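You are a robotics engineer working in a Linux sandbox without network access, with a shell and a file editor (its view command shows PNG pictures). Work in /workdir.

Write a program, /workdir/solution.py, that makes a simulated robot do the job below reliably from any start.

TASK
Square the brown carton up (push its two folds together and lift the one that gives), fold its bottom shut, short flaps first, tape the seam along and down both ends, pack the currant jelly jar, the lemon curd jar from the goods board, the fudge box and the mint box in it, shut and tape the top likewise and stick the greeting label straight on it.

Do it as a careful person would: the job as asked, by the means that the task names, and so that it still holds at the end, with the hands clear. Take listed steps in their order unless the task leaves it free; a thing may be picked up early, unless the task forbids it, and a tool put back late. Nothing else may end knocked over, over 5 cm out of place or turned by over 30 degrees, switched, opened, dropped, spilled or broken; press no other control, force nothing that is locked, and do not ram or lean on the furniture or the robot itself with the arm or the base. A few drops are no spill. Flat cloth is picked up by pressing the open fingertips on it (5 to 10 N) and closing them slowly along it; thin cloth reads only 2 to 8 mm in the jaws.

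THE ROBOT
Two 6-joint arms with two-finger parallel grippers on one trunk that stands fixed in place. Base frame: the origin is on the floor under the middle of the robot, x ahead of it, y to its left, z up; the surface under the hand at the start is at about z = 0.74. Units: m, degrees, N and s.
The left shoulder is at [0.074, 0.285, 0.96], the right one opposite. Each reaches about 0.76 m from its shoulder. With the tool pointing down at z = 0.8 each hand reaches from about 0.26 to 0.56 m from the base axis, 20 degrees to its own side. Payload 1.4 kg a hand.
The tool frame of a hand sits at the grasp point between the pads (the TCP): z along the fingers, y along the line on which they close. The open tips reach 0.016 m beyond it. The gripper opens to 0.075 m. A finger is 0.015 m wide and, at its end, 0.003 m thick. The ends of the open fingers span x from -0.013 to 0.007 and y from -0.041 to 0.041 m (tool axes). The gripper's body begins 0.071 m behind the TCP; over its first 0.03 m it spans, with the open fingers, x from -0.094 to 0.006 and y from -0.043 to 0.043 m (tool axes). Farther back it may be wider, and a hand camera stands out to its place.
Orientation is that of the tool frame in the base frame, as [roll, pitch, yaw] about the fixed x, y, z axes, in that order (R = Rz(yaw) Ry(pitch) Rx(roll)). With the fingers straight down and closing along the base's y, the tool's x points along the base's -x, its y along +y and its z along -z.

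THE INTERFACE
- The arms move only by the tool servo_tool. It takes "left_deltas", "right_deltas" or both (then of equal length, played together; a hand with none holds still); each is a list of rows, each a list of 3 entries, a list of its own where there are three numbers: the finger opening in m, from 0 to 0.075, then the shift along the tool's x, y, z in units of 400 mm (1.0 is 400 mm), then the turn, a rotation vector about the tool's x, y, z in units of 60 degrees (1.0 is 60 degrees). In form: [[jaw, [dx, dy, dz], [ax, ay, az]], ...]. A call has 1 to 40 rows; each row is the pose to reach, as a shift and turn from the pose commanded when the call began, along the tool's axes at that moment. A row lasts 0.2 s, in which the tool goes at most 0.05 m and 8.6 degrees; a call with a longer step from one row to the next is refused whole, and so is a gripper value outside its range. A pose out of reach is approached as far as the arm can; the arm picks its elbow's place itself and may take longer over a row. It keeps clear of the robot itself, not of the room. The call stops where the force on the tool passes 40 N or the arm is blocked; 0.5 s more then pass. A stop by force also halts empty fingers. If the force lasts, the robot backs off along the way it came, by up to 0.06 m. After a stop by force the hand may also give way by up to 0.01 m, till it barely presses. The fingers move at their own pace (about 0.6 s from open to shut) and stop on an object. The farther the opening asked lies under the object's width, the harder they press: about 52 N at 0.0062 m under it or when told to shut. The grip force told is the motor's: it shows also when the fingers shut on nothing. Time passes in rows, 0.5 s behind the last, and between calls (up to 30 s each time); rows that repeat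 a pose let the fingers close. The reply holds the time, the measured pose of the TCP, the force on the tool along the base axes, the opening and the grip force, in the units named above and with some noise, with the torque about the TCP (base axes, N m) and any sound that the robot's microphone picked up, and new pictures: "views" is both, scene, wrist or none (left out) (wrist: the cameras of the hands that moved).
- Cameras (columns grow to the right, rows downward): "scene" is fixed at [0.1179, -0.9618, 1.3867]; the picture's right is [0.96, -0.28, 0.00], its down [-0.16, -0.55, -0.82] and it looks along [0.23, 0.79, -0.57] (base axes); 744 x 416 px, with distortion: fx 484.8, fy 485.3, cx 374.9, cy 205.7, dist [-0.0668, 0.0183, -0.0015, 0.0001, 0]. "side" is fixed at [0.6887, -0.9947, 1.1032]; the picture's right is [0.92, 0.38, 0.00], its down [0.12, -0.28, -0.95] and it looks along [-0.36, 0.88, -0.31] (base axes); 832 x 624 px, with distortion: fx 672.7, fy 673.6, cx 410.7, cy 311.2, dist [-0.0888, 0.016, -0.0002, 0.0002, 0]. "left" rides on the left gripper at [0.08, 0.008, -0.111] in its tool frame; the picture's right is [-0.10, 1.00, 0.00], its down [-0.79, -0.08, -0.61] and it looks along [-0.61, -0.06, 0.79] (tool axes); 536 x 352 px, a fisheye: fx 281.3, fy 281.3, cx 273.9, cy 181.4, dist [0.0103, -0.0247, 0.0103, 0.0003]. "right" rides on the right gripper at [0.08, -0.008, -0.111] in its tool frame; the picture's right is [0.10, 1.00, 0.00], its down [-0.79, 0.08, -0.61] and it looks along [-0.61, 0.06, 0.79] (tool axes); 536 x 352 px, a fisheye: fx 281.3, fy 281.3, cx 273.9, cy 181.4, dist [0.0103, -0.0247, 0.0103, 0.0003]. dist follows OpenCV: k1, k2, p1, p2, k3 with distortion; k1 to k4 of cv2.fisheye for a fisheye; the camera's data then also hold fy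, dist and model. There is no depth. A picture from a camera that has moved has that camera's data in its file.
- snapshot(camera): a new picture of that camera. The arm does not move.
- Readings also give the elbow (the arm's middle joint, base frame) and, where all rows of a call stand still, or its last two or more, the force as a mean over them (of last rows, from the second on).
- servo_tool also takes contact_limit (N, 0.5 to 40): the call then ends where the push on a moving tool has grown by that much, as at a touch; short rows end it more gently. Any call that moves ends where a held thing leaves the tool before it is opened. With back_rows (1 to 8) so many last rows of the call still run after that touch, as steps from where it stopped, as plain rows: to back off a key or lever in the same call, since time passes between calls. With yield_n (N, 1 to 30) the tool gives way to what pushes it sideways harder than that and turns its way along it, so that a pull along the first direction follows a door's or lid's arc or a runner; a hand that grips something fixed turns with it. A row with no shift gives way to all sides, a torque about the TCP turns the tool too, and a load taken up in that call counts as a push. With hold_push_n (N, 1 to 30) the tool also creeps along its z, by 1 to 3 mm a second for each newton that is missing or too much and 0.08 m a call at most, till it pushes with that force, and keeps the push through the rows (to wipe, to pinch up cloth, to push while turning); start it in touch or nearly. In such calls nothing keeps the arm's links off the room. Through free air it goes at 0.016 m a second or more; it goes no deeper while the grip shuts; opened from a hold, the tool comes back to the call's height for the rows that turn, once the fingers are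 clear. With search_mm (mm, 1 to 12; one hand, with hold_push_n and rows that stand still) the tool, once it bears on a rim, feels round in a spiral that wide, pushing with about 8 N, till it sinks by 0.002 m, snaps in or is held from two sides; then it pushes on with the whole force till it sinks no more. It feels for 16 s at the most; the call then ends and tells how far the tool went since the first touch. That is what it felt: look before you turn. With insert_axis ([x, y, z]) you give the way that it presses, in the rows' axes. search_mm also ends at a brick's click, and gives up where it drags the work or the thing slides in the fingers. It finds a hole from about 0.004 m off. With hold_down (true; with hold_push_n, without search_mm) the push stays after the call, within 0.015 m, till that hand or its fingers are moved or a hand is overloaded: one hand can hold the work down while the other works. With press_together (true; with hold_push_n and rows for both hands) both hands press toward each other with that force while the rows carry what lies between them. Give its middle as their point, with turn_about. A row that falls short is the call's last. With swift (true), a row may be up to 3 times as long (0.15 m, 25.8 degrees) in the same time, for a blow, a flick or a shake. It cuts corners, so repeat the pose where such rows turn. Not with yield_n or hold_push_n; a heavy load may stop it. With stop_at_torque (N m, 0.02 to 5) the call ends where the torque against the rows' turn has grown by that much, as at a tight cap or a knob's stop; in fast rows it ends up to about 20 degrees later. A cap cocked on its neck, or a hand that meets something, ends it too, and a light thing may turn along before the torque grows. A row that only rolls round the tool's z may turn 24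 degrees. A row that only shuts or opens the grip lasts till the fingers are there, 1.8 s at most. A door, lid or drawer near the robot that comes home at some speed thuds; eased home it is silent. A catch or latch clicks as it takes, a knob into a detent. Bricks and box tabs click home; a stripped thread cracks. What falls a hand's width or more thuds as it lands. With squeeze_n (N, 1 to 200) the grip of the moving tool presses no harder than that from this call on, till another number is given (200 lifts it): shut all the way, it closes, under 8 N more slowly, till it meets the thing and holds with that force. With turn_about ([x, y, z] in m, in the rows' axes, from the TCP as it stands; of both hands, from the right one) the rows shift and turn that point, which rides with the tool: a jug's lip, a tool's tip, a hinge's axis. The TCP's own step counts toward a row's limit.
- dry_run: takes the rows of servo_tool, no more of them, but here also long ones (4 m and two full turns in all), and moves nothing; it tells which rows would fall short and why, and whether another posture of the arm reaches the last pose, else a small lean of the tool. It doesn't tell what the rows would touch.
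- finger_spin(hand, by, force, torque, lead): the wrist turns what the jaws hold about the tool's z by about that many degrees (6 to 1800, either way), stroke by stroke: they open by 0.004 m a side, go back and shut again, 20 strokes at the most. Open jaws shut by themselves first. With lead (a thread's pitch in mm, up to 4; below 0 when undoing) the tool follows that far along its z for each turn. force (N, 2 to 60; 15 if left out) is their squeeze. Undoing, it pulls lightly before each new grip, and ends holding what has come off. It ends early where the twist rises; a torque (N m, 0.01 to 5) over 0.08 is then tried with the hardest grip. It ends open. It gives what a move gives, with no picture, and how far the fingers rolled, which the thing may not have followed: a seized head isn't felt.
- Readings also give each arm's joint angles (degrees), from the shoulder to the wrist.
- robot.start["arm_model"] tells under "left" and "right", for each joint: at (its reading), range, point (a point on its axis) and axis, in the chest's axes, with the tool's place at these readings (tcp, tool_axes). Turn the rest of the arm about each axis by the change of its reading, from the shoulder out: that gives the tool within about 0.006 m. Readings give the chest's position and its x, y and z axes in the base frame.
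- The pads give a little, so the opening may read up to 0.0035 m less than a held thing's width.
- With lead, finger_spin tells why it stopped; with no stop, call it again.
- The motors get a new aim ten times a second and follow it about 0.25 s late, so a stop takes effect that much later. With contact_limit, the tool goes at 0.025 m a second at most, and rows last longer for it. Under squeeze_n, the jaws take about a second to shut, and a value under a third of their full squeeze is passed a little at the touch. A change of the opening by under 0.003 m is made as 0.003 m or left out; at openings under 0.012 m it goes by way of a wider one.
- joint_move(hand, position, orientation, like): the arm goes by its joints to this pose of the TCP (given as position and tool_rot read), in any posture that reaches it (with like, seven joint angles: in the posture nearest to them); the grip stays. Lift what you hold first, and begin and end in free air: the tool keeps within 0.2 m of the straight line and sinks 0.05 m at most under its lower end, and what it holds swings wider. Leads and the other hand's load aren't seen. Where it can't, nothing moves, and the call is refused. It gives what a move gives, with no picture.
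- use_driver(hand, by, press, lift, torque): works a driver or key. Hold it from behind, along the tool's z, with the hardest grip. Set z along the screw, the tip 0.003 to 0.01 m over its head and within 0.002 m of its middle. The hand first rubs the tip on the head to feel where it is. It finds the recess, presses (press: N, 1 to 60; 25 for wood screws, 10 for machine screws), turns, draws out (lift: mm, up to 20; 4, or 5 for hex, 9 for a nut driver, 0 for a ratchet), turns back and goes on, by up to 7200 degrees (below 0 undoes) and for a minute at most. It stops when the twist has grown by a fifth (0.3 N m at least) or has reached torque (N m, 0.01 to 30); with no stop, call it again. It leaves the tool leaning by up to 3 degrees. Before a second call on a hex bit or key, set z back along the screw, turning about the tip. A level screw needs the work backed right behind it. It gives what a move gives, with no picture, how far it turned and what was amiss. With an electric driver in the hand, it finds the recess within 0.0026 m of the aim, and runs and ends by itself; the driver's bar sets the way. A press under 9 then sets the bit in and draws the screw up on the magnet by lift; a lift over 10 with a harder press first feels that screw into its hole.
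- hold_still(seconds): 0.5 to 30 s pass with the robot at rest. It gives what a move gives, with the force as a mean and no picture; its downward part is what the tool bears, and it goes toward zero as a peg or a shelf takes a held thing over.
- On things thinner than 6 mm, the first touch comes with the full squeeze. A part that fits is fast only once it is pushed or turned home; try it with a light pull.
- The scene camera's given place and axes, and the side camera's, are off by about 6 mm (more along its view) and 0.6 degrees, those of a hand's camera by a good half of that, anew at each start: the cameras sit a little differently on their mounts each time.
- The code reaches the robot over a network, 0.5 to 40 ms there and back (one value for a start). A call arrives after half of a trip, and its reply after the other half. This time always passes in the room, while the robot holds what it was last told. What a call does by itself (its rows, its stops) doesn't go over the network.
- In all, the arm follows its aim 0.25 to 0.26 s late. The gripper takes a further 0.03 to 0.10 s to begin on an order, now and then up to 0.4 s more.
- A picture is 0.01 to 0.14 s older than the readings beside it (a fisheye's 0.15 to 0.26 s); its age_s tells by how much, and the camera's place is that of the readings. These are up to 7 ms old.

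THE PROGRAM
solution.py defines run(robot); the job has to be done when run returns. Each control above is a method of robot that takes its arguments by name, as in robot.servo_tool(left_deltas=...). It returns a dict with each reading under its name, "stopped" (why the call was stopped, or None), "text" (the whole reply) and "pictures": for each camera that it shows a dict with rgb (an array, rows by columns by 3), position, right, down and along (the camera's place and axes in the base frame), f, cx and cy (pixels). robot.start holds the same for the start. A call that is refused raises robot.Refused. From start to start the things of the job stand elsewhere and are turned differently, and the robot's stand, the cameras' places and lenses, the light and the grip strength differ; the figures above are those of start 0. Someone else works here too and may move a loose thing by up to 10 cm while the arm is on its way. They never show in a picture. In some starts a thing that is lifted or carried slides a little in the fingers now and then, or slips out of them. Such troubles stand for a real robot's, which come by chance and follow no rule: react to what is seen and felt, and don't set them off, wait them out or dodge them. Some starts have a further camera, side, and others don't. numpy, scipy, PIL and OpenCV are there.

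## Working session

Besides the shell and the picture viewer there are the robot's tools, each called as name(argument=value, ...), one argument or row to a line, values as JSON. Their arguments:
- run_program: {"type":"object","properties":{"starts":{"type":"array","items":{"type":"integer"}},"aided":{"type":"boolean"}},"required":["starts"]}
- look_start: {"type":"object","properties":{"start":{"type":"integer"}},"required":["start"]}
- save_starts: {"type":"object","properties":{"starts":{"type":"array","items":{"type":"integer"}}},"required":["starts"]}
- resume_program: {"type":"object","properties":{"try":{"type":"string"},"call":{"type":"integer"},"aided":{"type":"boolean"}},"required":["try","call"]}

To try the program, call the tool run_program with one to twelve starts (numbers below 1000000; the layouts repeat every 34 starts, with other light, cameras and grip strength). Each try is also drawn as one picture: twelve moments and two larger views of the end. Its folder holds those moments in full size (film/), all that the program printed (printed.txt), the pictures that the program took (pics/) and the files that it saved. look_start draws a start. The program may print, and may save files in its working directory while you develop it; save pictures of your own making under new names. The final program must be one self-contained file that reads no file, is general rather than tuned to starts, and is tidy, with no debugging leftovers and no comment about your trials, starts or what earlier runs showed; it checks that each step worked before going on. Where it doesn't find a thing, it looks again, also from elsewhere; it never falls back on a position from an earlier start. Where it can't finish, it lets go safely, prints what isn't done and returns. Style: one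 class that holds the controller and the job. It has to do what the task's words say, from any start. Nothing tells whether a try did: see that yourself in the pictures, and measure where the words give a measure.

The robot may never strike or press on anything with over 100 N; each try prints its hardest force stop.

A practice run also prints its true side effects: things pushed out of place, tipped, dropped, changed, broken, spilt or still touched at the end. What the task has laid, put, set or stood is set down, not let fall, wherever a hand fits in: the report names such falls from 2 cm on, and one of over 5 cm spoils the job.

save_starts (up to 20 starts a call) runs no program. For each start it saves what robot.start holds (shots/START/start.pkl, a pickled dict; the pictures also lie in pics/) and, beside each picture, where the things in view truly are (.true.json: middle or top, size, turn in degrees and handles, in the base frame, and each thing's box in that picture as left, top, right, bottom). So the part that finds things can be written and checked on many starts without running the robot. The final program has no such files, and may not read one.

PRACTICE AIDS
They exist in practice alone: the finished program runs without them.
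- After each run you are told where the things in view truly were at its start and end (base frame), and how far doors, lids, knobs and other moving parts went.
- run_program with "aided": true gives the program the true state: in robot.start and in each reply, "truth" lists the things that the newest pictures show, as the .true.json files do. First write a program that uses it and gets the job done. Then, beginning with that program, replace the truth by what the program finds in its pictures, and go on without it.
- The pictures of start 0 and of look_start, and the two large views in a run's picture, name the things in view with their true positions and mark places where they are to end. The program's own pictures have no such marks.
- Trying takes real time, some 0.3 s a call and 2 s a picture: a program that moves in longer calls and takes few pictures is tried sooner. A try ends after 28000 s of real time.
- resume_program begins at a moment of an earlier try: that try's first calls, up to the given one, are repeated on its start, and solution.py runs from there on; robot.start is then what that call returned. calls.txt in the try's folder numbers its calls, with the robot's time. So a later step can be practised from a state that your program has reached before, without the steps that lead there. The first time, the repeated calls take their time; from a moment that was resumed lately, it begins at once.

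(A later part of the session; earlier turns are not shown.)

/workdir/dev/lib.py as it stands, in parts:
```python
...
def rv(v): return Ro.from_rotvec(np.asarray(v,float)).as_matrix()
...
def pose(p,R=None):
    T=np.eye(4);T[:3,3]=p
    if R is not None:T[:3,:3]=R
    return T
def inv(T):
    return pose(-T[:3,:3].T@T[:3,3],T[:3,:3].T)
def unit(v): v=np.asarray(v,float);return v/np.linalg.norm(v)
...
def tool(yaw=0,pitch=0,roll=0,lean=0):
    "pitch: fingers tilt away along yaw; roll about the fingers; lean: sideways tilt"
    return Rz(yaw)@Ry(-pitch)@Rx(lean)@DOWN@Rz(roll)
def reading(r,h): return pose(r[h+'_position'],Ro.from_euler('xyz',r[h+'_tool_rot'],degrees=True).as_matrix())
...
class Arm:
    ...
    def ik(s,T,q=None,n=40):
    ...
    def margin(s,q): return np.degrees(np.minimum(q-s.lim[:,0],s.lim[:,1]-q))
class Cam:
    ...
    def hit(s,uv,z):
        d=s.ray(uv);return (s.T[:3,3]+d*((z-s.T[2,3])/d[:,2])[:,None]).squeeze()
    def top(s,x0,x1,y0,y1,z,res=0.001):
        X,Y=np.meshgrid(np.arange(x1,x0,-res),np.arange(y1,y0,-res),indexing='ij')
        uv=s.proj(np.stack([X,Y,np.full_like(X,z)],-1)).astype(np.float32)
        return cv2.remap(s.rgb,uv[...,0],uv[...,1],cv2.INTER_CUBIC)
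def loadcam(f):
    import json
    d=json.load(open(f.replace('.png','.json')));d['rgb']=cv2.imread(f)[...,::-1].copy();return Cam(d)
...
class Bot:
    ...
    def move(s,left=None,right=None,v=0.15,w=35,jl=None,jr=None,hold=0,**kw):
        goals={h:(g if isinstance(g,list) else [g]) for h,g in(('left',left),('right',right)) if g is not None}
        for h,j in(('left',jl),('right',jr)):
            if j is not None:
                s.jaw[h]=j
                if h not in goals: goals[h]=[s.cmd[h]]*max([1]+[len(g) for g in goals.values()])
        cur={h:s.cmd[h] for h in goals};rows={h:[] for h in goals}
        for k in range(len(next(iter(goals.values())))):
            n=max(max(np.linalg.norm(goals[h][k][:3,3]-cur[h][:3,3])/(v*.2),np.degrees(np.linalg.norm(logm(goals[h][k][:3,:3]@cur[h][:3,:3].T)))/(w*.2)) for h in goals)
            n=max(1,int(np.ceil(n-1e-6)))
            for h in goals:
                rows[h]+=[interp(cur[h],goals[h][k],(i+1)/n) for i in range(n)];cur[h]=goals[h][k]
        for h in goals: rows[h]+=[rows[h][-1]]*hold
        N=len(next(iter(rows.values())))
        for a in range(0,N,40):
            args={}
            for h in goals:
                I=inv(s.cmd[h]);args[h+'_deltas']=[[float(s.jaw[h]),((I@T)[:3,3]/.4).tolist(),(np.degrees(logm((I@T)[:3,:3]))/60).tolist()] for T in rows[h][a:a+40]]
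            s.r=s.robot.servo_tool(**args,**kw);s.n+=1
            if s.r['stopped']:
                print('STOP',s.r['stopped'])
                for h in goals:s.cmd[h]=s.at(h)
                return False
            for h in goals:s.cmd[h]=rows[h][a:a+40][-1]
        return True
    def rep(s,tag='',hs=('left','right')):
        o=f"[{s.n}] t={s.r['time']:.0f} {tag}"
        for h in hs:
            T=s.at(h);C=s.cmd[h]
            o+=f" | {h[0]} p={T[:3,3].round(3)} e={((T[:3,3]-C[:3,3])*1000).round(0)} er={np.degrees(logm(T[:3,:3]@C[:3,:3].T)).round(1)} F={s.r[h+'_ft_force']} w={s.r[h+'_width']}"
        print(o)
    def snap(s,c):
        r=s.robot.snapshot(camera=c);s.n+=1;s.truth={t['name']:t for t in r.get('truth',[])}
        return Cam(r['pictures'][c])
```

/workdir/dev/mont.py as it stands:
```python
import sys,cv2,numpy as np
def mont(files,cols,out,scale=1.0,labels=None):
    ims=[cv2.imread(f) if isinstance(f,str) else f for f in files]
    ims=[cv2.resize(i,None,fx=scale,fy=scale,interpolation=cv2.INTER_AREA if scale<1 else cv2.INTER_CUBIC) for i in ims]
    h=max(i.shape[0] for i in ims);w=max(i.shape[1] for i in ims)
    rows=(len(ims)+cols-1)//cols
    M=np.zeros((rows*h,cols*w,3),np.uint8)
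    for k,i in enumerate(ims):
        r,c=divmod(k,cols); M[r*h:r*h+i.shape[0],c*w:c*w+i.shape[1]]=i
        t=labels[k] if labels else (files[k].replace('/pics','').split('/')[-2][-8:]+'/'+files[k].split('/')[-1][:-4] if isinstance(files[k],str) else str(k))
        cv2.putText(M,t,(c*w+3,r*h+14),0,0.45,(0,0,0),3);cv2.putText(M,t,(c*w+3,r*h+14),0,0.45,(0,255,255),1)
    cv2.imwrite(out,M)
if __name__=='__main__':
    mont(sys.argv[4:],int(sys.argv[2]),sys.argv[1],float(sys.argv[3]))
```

View /workdir/tmp/m1.png

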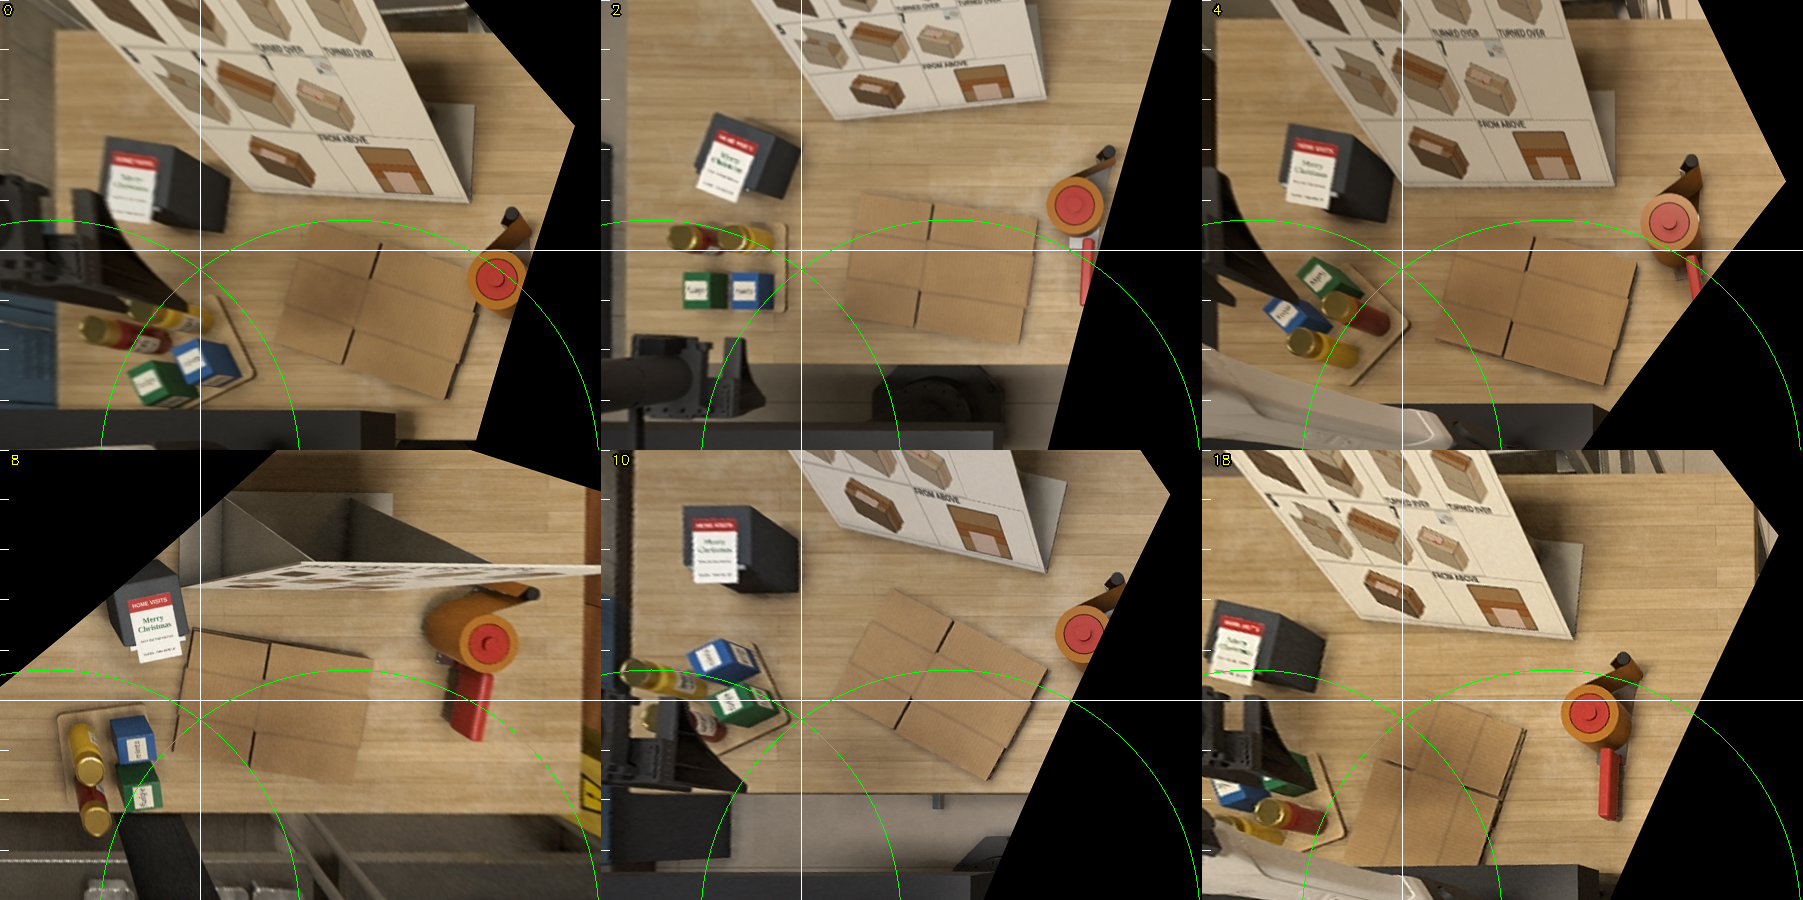

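```bash
cd /workdir; cat > dev/t1.py <<'E'
import sys;sys.path.insert(0,'/workdir/dev')
from lib import *
from mont import mont
import json
ims=[];L=[s for s in range(34) if s not in [0,2,4,8,10,18]]
for s in L:
    c=loadcam(f'shots/{s}/pics/000_scene.png');r=.003
    im=c.top(0.1,0.9,-0.8,0.4,0.745,r)[...,::-1].copy()
    cv2.line(im,(0,int(.4/r)),(600,int(.4/r)),(255,255,255),1)
    cv2.line(im,(int(.4/r),0),(int(.4/r),450),(255,255,255),1)
    ims.append(im)
mont(ims,5,'tmp/m1.png',1,[str(l) for l in L])
E
python3 dev/t1.py
```

```text
(no output)
```

View /workdir/tmp/m1.png

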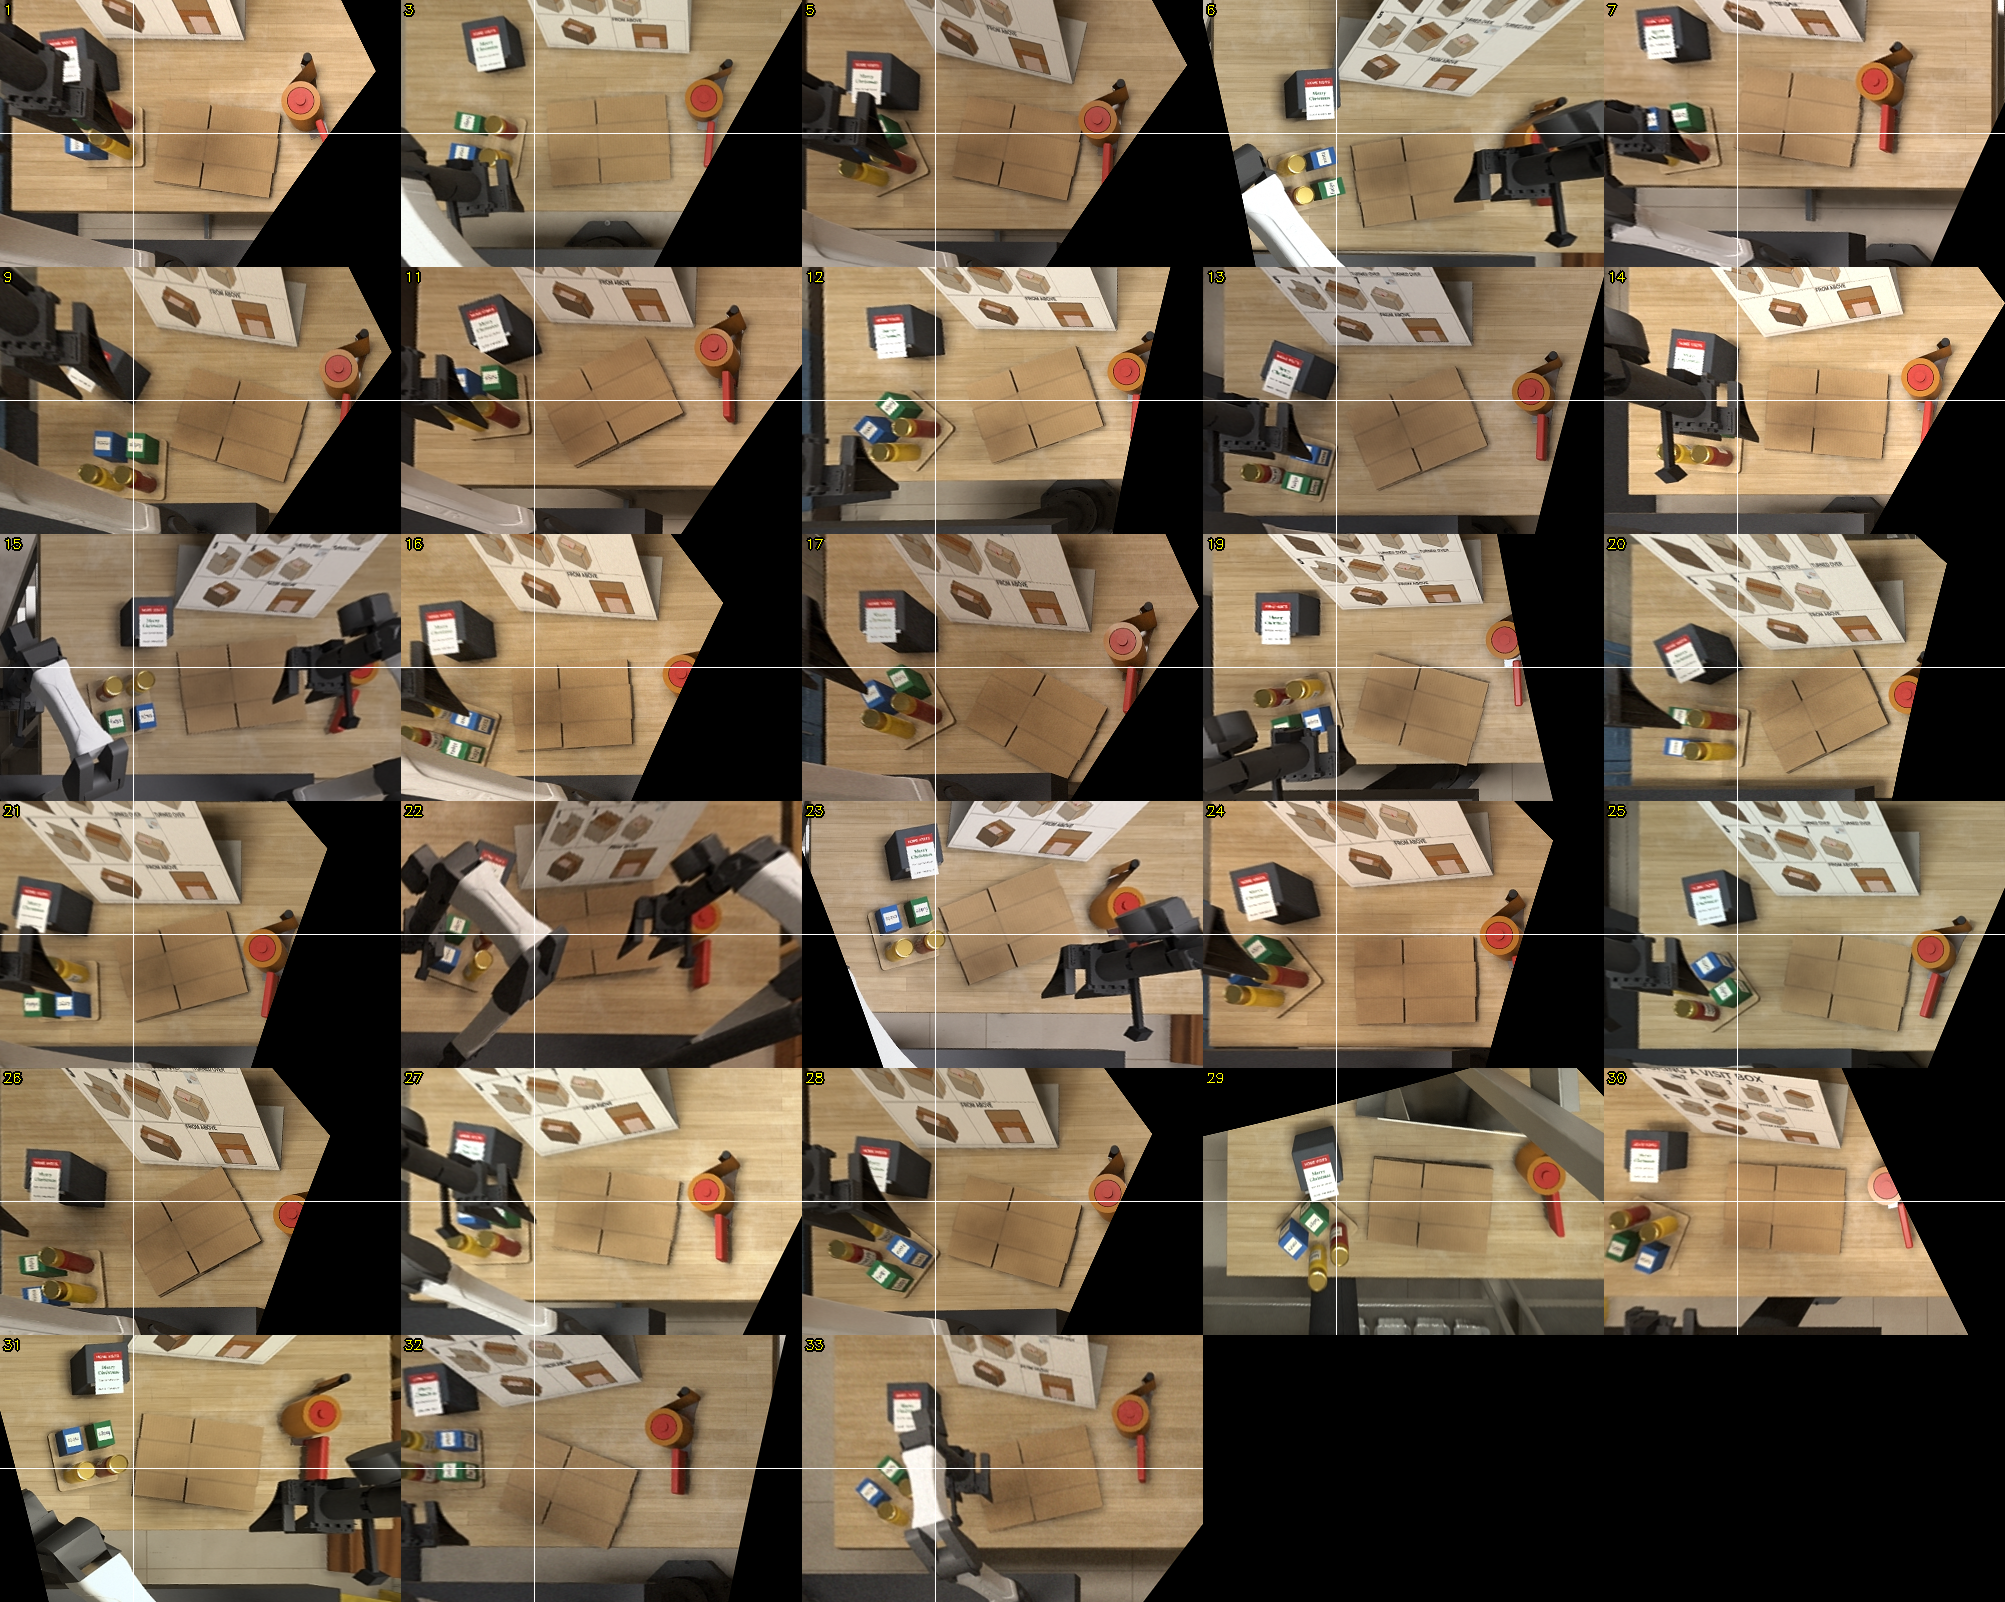

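```bash
cd /workdir; cat > solution.py <<'E'
import sys;sys.path.insert(0,'/workdir/dev')
from lib import *
def run(robot):
    b=Bot(robot)
    c=Cam(robot.start['pictures']['scene'])
    hsv=cv2.cvtColor(c.rgb,cv2.COLOR_RGB2HSV)
    m=(((hsv[...,0]<6)|(hsv[...,0]>174))&(hsv[...,1]>120)).astype(np.uint8)
    n,l,st,ce=cv2.connectedComponentsWithStats(m)
    P=[c.hit(ce[i],.795) for i in range(1,n) if st[i,4]>400]
    print(P)
    hub=max([p for p in P if p[1]<-.3],key=lambda p:p[0])
    head=hub+[.11,-.06,0]
    views=[(hub+[0.03,0,.14],tool(-15,0)),(hub+[-.04,-.02,.06],tool(-15,0)),(head+[0.04,0,.05],tool(-15,15)),(head+[0.0,0,.035],tool(-15,0)),
      (head+[0.0,-.04,.035],tool(-15,10,-70)),(head+[0.0,.04,.035],tool(-15,10,80)),(hub+[0.0,-.1,.02],tool(-20,0,-90)),(hub+[-.06,-.09,.0],tool(-20,0,-90))]
    for p,R in views:
        T=pose(p,R);q,e=b.arm['right'].ik(T);print(np.degrees(q).round(),e)
        up=pose(np.r_[p[:2],max(p[2],.88)],R);u0=b.cmd['right'].copy();u0[2,3]=max(u0[2,3],.88)
        b.move(right=[u0,up,T],hold=2);b.rep(hs=['right']);b.snap('right')
E
```

```text
(no output)
```

run_program(
  starts=[13],
)

```text
start 13: the program ran to its end; ended at 12 s after 16 calls; force stops 0; side effects: none; picture: runs/005_start13/film.png
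truly, at the start (base frame, m): brown carton middle [0.395, -0.176, 0.742], turned -68.0 degrees; currant jelly jar middle [0.284, 0.157, 0.784], turned -16.0 degrees; brown carton inside top [0.354, -0.193, 0.818], turned -68.0 degrees; lemon curd jar middle [0.371, 0.132, 0.784], turned -16.0 degrees; fudge box middle [0.258, 0.065, 0.769], turned -16.0 degrees; mint box middle [0.345, 0.041, 0.769], turned -16.0 degrees; greeting label middle [0.552, 0.072, 0.815], turned -111.0 degrees; goods board middle [0.315, 0.099, 0.744], turned -16.0 degrees; brown carton left bottom flap middle [0.305, -0.18, 0.748], turned to 0.0 degrees (shut 90.0, open 0.0); brown carton front bottom flap middle [0.313, -0.209, 0.742], turned to 0.0 degrees (shut 90.0, open 0.0); brown carton left wall middle [0.384, -0.148, 0.748], turned to 2.0 degrees (shut 90.0, open 0.0); brown carton left top flap middle [0.463, -0.116, 0.748], turned to 0.0 degrees (shut 90.0, open 0.0); label feeder middle [0.576, 0.063, 0.777], turned -111.0 degrees; brown carton back bottom flap middle [0.369, -0.348, 0.751], turned to 0.0 degrees (shut 90.0, open 0.0); brown carton front top flap middle [0.477, -0.143, 0.742], turned to 0.0 degrees (shut 90.0, open 0.0); brown carton back wall middle [0.451, -0.315, 0.751], turned to 178.0 degrees (shut 90.0, open 0.0)
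truly, at the end (base frame, m): brown carton middle [0.395, -0.176, 0.742], turned -68.0 degrees; currant jelly jar middle [0.284, 0.157, 0.784], turned -16.0 degrees; brown carton inside top [0.354, -0.193, 0.818], turned -68.0 degrees; lemon curd jar middle [0.371, 0.132, 0.784], turned -16.0 degrees; fudge box middle [0.258, 0.065, 0.769], turned -16.0 degrees; mint box middle [0.345, 0.041, 0.769], turned -16.0 degrees; greeting label middle [0.552, 0.072, 0.815], turned -111.0 degrees; red tape gun middle [0.478, -0.609, 0.769], turned -2.0 degrees; goods board middle [0.315, 0.099, 0.744], turned -16.0 degrees; brown carton right wall middle [0.462, -0.343, 0.744], turned to 2.0 degrees (shut 90.0, open 0.0); brown carton right top flap middle [0.541, -0.311, 0.744], turned to -0.0 degrees (shut 90.0, open 0.0); brown carton back wall middle [0.451, -0.315, 0.751], turned to 178.0 degrees (shut 90.0, open 0.0); brown carton right bottom flap middle [0.383, -0.375, 0.744], turned to -0.0 degrees (shut 90.0, open 0.0); brown carton back top flap middle [0.533, -0.282, 0.751], turned to 0.0 degrees (shut 90.0, open 0.0); brown carton back bottom flap middle [0.369, -0.348, 0.751], turned to 0.0 degrees (shut 90.0, open 0.0); label feeder middle [0.576, 0.063, 0.777], turned -111.0 degrees
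truly, parts that move: brown carton left bottom flap turns from 90 (shut) to 0 (open) degrees: 0 at the start, 0 to 0 on the way, 0 at the end; brown carton front bottom flap turns from 90 (shut) to 0 (open) degrees: 0 at the start, 0 to 0 on the way, 0 at the end; brown carton left wall turns from 90 (shut) to 0 (open) degrees: 2 at the start, 2 to 2 on the way, 2 at the end; brown carton left top flap turns from 90 (shut) to 0 (open) degrees: 0 at the start, 0 to 0 on the way, 0 at the end; brown carton back bottom flap turns from 90 (shut) to 0 (open) degrees: 0 at the start, 0 to 0 on the way, 0 at the end; brown carton front top flap turns from 90 (shut) to 0 (open) degrees: 0 at the start, 0 to 0 on the way, 0 at the end; brown carton back wall turns from 90 (shut) to 0 (open) degrees: 178 at the start, 178 to 178 on the way, 178 at the end; brown carton right bottom flap turns from 90 (shut) to 0 (open) degrees: -0 at the start, -0 to -0 on the way, -0 at the end
[array([ 0.5079, -0.6027,  0.795 ]), array([ 0.3804, -0.6313,  0.795 ])]
[-31.  74.   3.  88.  90. -16.] 0.07692358160276895
[1] t=3  | r p=[ 0.439 -0.431  0.971] e=[-99. 171.  36.] er=[-0.4 -0.9  5.7] F=[-3.7, 0.6, -0.8] w=0.075
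[-37.  81.   2.  88.  90. -22.] 0.029139124636679104
[3] t=6  | r p=[ 0.376 -0.46   0.893] e=[-91. 162.  38.] er=[-0.6 -0.7  5.8] F=[2.1, 0.3, 1.1] w=0.075
[-31.  73.  25.  59.  86. -15.] 0.12721799281412055
[5] t=8  | r p=[ 0.537 -0.479  0.922] e=[-121.  184.   77.] er=[-0.3  0.9  6.2] F=[-3.1, 1.1, 0.6] w=0.075
[-32.  74.  25.  71.  90. -17.] 0.14521025868066997
[7] t=8  | r p=[ 0.535 -0.478  0.919] e=[-83. 184.  89.] er=[ -3.  -13.1   5.9] F=[0.3, -0.7, -0.7] w=0.075
[-33.  75.  25.  65.  87. -88.] 0.10017240290523738
[9] t=9  | r p=[ 0.534 -0.478  0.932] e=[-84. 225. 102.] er=[ 13.2  -6.9 -62.4] F=[0.9, -0.1, -1.0] w=0.075
[-34.  81.  11.  71.  87.  63.] 0.0749503032691989
[11] t=10  | r p=[ 0.531 -0.477  0.932] e=[-87. 146. 102.] er=[-17.1   0.7  84.2] F=[1.0, 0.4, -1.6] w=0.075
[ -38.   71.   32.   72.   90. -109.] 0.04552124948972554
[13] t=11  | r p=[ 0.534 -0.477  0.963] e=[ 26. 225. 148.] er=[  8.8 -17.3 -78.2] F=[-3.4, 1.4, -1.9] w=0.075
[ -41.   82.   14.   84.   90. -111.] 0.0023954699036073715
[15] t=12  | r p=[ 0.535 -0.478  0.959] e=[ 87. 214. 164.] er=[  8.8 -17.2 -78.3] F=[1.2, 0.0, -2.8] w=0.075
```

```bash
cd /workdir; python3 - <<'E'
s=open('dev/lib.py').read()
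s=s.replace("""            if s.r['stopped']:
                print('STOP',s.r['stopped'])""","""            ex=s.extra()
            if ex:print('   extra:',ex)
            if s.r['stopped'] or any('short' in e for e in ex):
                print('STOP',s.r['stopped'])""")
s=s.replace("    def rep(s,","""    def extra(s):
        std=('time','left_','right_','chest','left joints allow','right joints allow','truth')
        return [l for l in s.r['text'].split('\\n') if l and not l.startswith(std)]
    def view(s,h,target,dist,el=None,az=None,uv=(0,-.25),zmin=.8,seed=0):
        "tool pose whose camera sees target at dist from direction (az,el)"
        X=s.X[h];best=None;rng=np.random.default_rng(seed);a=s.arm[h]
        d=np.array([np.cos(np.radians(el))*np.cos(np.radians(az)),np.cos(np.radians(el))*np.sin(np.radians(az)),-np.sin(np.radians(el))])
        for u,v in((0,-.25),(-.3,-.25),(.3,-.25),(0,0),(0,-.4),(.5,-.2),(-.5,-.2)):
          r=X[:3,:3]@unit([u,v,1]);R0=Ro.align_vectors([d],[r])[0].as_matrix()
          for sp in range(0,360,20):
            R=rv(d*np.radians(sp))@R0;T=pose(np.array(target)-d*dist-R@X[:3,3],R)
            if T[2,3]<zmin or R[2,2]>-.1:continue
            q,e=a.ik(T,n=25)
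            if e>1e-3:continue
            c=min(a.margin(q).min(),15)-np.degrees(np.abs(q-s.q(h)).max())*.05-abs(u)*8-abs(v+.25)*8
            if best is None or c>best[0]:best=(c,T,q)
          if best and best[0]>5:break
        return best and best[1]
    def rep(s,""")
s=s.replace("        s.n=0\n","        s.n=0\n        s.X={h:inv(reading(st,h))@Cam(st['pictures'][h]).T for h in s.arm}\n")
open('dev/lib.py','w').write(s)
E
cat > solution.py <<'E'
import sys;sys.path.insert(0,'/workdir/dev')
from lib import *
def run(robot):
    b=Bot(robot)
    c=Cam(robot.start['pictures']['scene'])
    hsv=cv2.cvtColor(c.rgb,cv2.COLOR_RGB2HSV)
    m=(((hsv[...,0]<6)|(hsv[...,0]>174))&(hsv[...,1]>120)).astype(np.uint8)
    n,l,st,ce=cv2.connectedComponentsWithStats(m)
    P=[c.hit(ce[i],.795) for i in range(1,n) if st[i,4]>400]
    print(P)
    hub=max([p for p in P if p[1]<-.3],key=lambda p:p[0])
    head=hub+[.10,-.05,-.02]
    for tg,d,el,az in [(hub,.3,70,-15),(hub,.2,80,-15),(head,.17,75,-15),(head,.16,60,-40),(head,.2,45,-90),(head,.2,45,70),(head,.2,55,110),(head,.18,85,-15),(hub+[-.08,-.02,-.02],.2,45,80),(hub+[-.08,-.02,-.02],.2,45,-90)]:
        T=b.view('right',tg,d,el,az,zmin=.83)
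        if T is None: print('none');continue
        up=T.copy();up[2,3]=max(up[2,3],.86);u0=b.cmd['right'].copy();u0[2,3]=max(u0[2,3],.86)
        b.move(right=[u0,up,T],hold=2);b.rep(hs=['right']);b.snap('right')
E
```

```text
(no output)
```

run_program(
  starts=[21],
)

```text
start 21: the program ran to its end; ended at 34 s after 20 calls; force stops 0; side effects: none; picture: runs/006_start21/film.png
truly, at the start (base frame, m): brown carton middle [0.389, -0.08, 0.742], turned -75.0 degrees; currant jelly jar middle [0.38, 0.232, 0.784], turned -88.0 degrees; brown carton inside top [0.346, -0.091, 0.818], turned -75.0 degrees; lemon curd jar middle [0.383, 0.142, 0.784], turned -88.0 degrees; fudge box middle [0.285, 0.229, 0.769], turned -88.0 degrees; mint box middle [0.288, 0.139, 0.769], turned -88.0 degrees; greeting label middle [0.535, 0.188, 0.815], turned -100.0 degrees; brown carton left bottom flap middle [0.299, -0.072, 0.748], turned to 0.0 degrees (shut 90.0, open 0.0); brown carton front bottom flap middle [0.303, -0.103, 0.742], turned to 0.0 degrees (shut 90.0, open 0.0); goods board middle [0.334, 0.186, 0.744], turned -88.0 degrees; brown carton left wall middle [0.381, -0.051, 0.748], turned to 2.0 degrees (shut 90.0, open 0.0); brown carton back bottom flap middle [0.342, -0.247, 0.751], turned to 0.0 degrees (shut 90.0, open 0.0); brown carton left top flap middle [0.463, -0.029, 0.748], turned to 0.0 degrees (shut 90.0, open 0.0); label feeder middle [0.56, 0.183, 0.777], turned -100.0 degrees; brown carton front top flap middle [0.475, -0.057, 0.742], turned to 0.0 degrees (shut 90.0, open 0.0); brown carton back wall middle [0.427, -0.225, 0.751], turned to 178.0 degrees (shut 90.0, open 0.0)
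truly, at the end (base frame, m): brown carton middle [0.389, -0.08, 0.742], turned -75.0 degrees; currant jelly jar middle [0.38, 0.232, 0.784], turned -88.0 degrees; brown carton inside top [0.346, -0.091, 0.818], turned -75.0 degrees; lemon curd jar middle [0.383, 0.142, 0.784], turned -88.0 degrees; fudge box middle [0.285, 0.229, 0.769], turned -88.0 degrees; mint box middle [0.288, 0.139, 0.769], turned -88.0 degrees; greeting label middle [0.535, 0.188, 0.815], turned -100.0 degrees; red tape gun middle [0.404, -0.422, 0.769], turned -8.0 degrees; brown carton right bottom flap middle [0.353, -0.276, 0.744], turned to -0.0 degrees (shut 90.0, open 0.0); brown carton back bottom flap middle [0.342, -0.247, 0.751], turned to 0.0 degrees (shut 90.0, open 0.0); brown carton right wall middle [0.435, -0.254, 0.744], turned to 2.0 degrees (shut 90.0, open 0.0); brown carton back wall middle [0.427, -0.225, 0.751], turned to 178.0 degrees (shut 90.0, open 0.0); brown carton right top flap middle [0.517, -0.232, 0.744], turned to -0.0 degrees (shut 90.0, open 0.0); goods board middle [0.334, 0.186, 0.744], turned -88.0 degrees; brown carton back top flap middle [0.513, -0.202, 0.751], turned to 0.0 degrees (shut 90.0, open 0.0); brown carton front bottom flap middle [0.303, -0.103, 0.742], turned to 0.0 degrees (shut 90.0, open 0.0)
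truly, parts that move: brown carton left bottom flap turns from 90 (shut) to 0 (open) degrees: 0 at the start, 0 to 0 on the way, 0 at the end; brown carton front bottom flap turns from 90 (shut) to 0 (open) degrees: 0 at the start, 0 to 0 on the way, 0 at the end; brown carton left wall turns from 90 (shut) to 0 (open) degrees: 2 at the start, 2 to 2 on the way, 2 at the end; brown carton back bottom flap turns from 90 (shut) to 0 (open) degrees: 0 at the start, 0 to 0 on the way, 0 at the end; brown carton left top flap turns from 90 (shut) to 0 (open) degrees: 0 at the start, 0 to 0 on the way, 0 at the end; brown carton front top flap turns from 90 (shut) to 0 (open) degrees: 0 at the start, 0 to 0 on the way, 0 at the end; brown carton back wall turns from 90 (shut) to 0 (open) degrees: 178 at the start, 178 to 178 on the way, 178 at the end; brown carton right bottom flap turns from 90 (shut) to 0 (open) degrees: -0 at the start, -0 to -0 on the way, -0 at the end
[array([ 0.4351, -0.4104,  0.795 ]), array([ 0.3072, -0.4252,  0.795 ])]
[1] t=4  | r p=[ 0.39  -0.424  0.959] e=[-0. -1.  2.] er=[-0.6 -0.4  0.3] F=[-2.2, 0.9, 0.1] w=0.075
[3] t=7  | r p=[ 0.433 -0.436  0.866] e=[-0. -0.  3.] er=[-0.  -0.7  0.3] F=[-3.7, 1.6, -0.3] w=0.075
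   extra: ['right hand out of reach, approached as far as the arm can: row 6 (row 6: joint 4 at its end (1 is at the shoulder); short by 0.007 m and 4.0 degrees)']
STOP None
[5] t=8  | r p=[ 0.482 -0.452  0.856] e=[0. 0. 0.] er=[0. 0. 0.] F=[-9.1, 4.8, -3.2] w=0.075
   extra: ['right hand out of reach, approached as far as the arm can: row 2 (row 2: joint 4 at its end (1 is at the shoulder); short by 0.008 m and 6.0 degrees)']
STOP None
[7] t=9  | r p=[ 0.486 -0.455  0.861] e=[0. 0. 0.] er=[0. 0. 0.] F=[5.7, -2.5, 0.3] w=0.075
[9] t=12  | r p=[ 0.515 -0.427  0.839] e=[-20.   8.  -3.] er=[1.9 5.2 0.5] F=[4.3, -0.1, 0.1] w=0.075
[11] t=19  | r p=[ 0.503 -0.475  0.85 ] e=[-16.   8.   8.] er=[1.  3.9 0.5] F=[0.3, 0.1, 2.1] w=0.075
[13] t=23  | r p=[ 0.584 -0.458  0.85 ] e=[-17.   7.  -2.] er=[1.5 4.  0.2] F=[1.9, 0.2, 1.0] w=0.075
[15] t=26  | r p=[ 0.577 -0.444  0.841] e=[-16.   8.   3.] er=[1.9 3.5 0.6] F=[-1.1, 0.0, 0.5] w=0.075
[17] t=29  | r p=[ 0.344 -0.453  0.86 ] e=[-16.   6.  18.] er=[1.  4.  0.4] F=[0.7, -0.2, 1.0] w=0.075
[19] t=34  | r p=[ 0.364 -0.387  0.85 ] e=[-17.   7.  18.] er=[2.  3.5 0.2] F=[-0.8, -1.3, 1.6] w=0.075
```

```bash
cd /workdir; ls runs/006_start21/pics | tr '\n' ' '; python3 dev/mont.py tmp/m1.png 3 1.25 $(ls runs/006_start21/pics/0*_right.png | tail -n +2 | head -10 | grep -v 008_)
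```

```text
000_left.json 000_left.png 000_right.json 000_right.png 000_scene.json 000_scene.png 000_side.json 000_side.png 002_right.json 002_right.png 005_right.json 005_right.png 007_right.json 007_right.png 009_right.json 009_right.png 012_right.json 012_right.png 015_right.json 015_right.png 017_right.json 017_right.png 020_right.json 020_right.png 022_right.json 022_right.png 025_right.json 025_right.png 
```

View /workdir/tmp/m1.png

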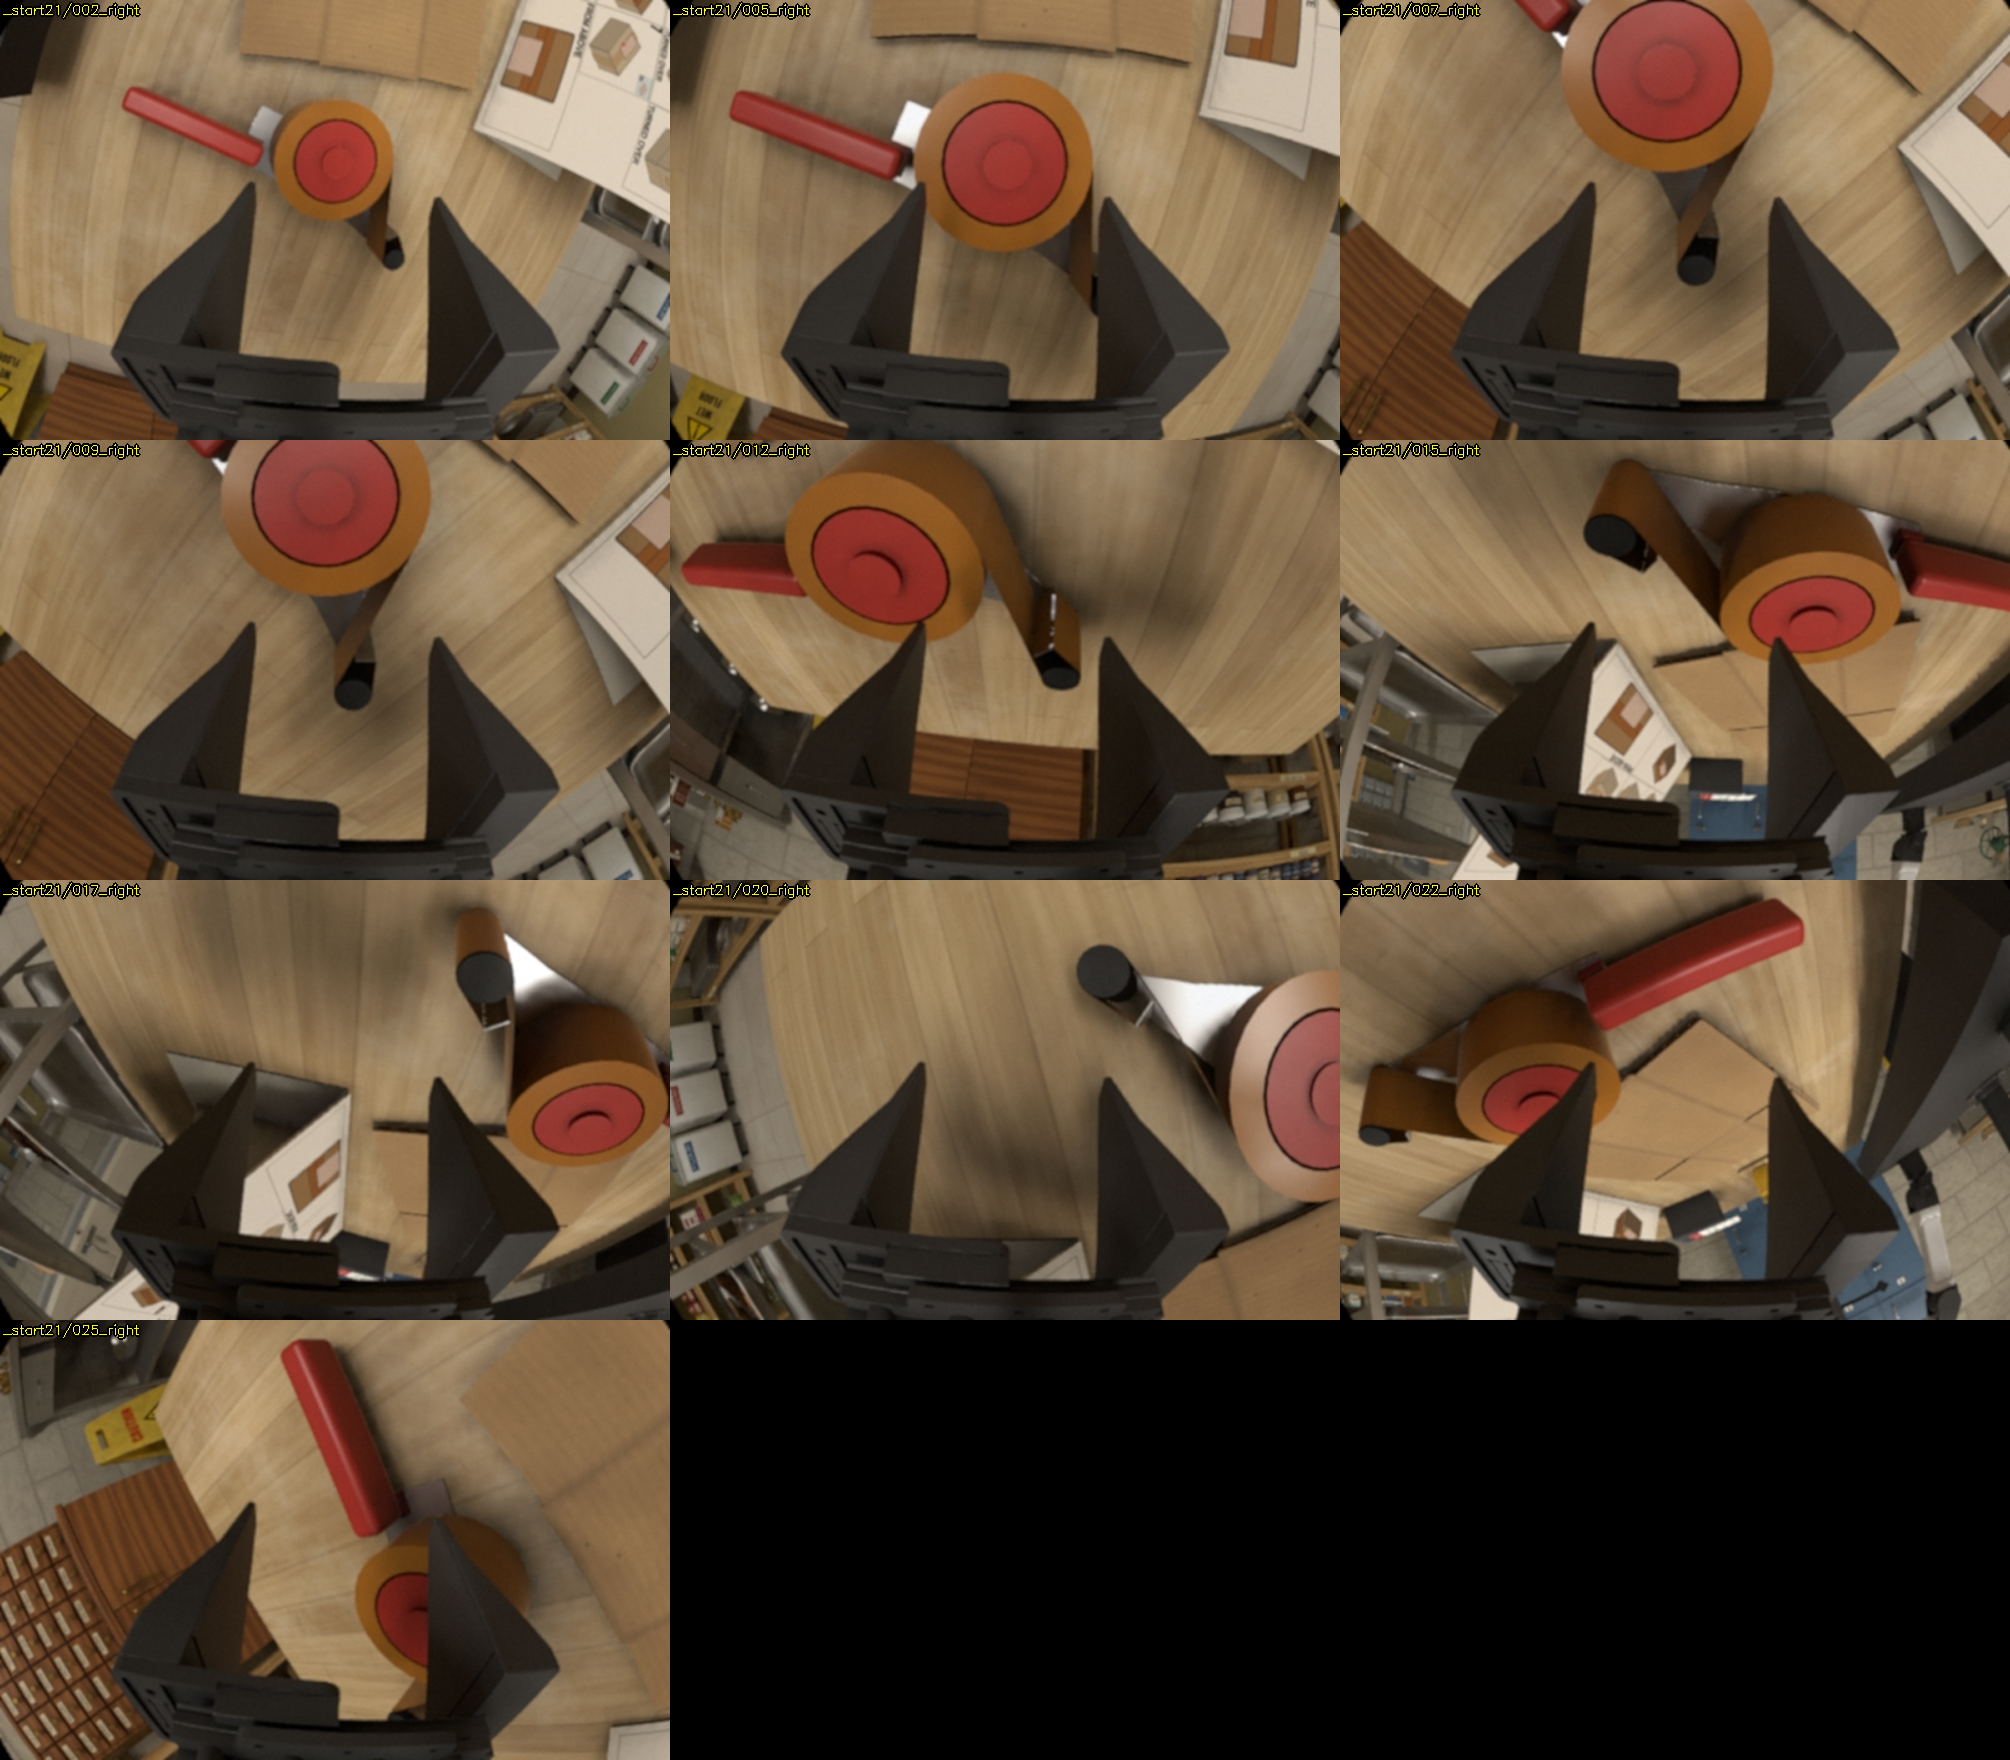

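```bash
cd /workdir; python3 - <<'E'
import sys;sys.path.insert(0,'/workdir/dev')
from lib import *
from mont import mont
d='runs/006_start21/pics/'
def crop(f,x,y,w=55):
    im=cv2.imread(f);im=im[max(0,y-w):y+w,max(0,x-w):x+w]
    return (255*(im/255.)**.6).astype(np.uint8)
ims=[crop(d+'007_right.png',285,190),crop(d+'012_right.png',300,155),crop(d+'015_right.png',240,65),crop(d+'017_right.png',390,80),crop(d+'020_right.png',365,90),crop('shots/0/pics/000_side.png',380,565)]
mont(ims,3,'tmp/m1.png',5)
E
```

```text
(no output)
```

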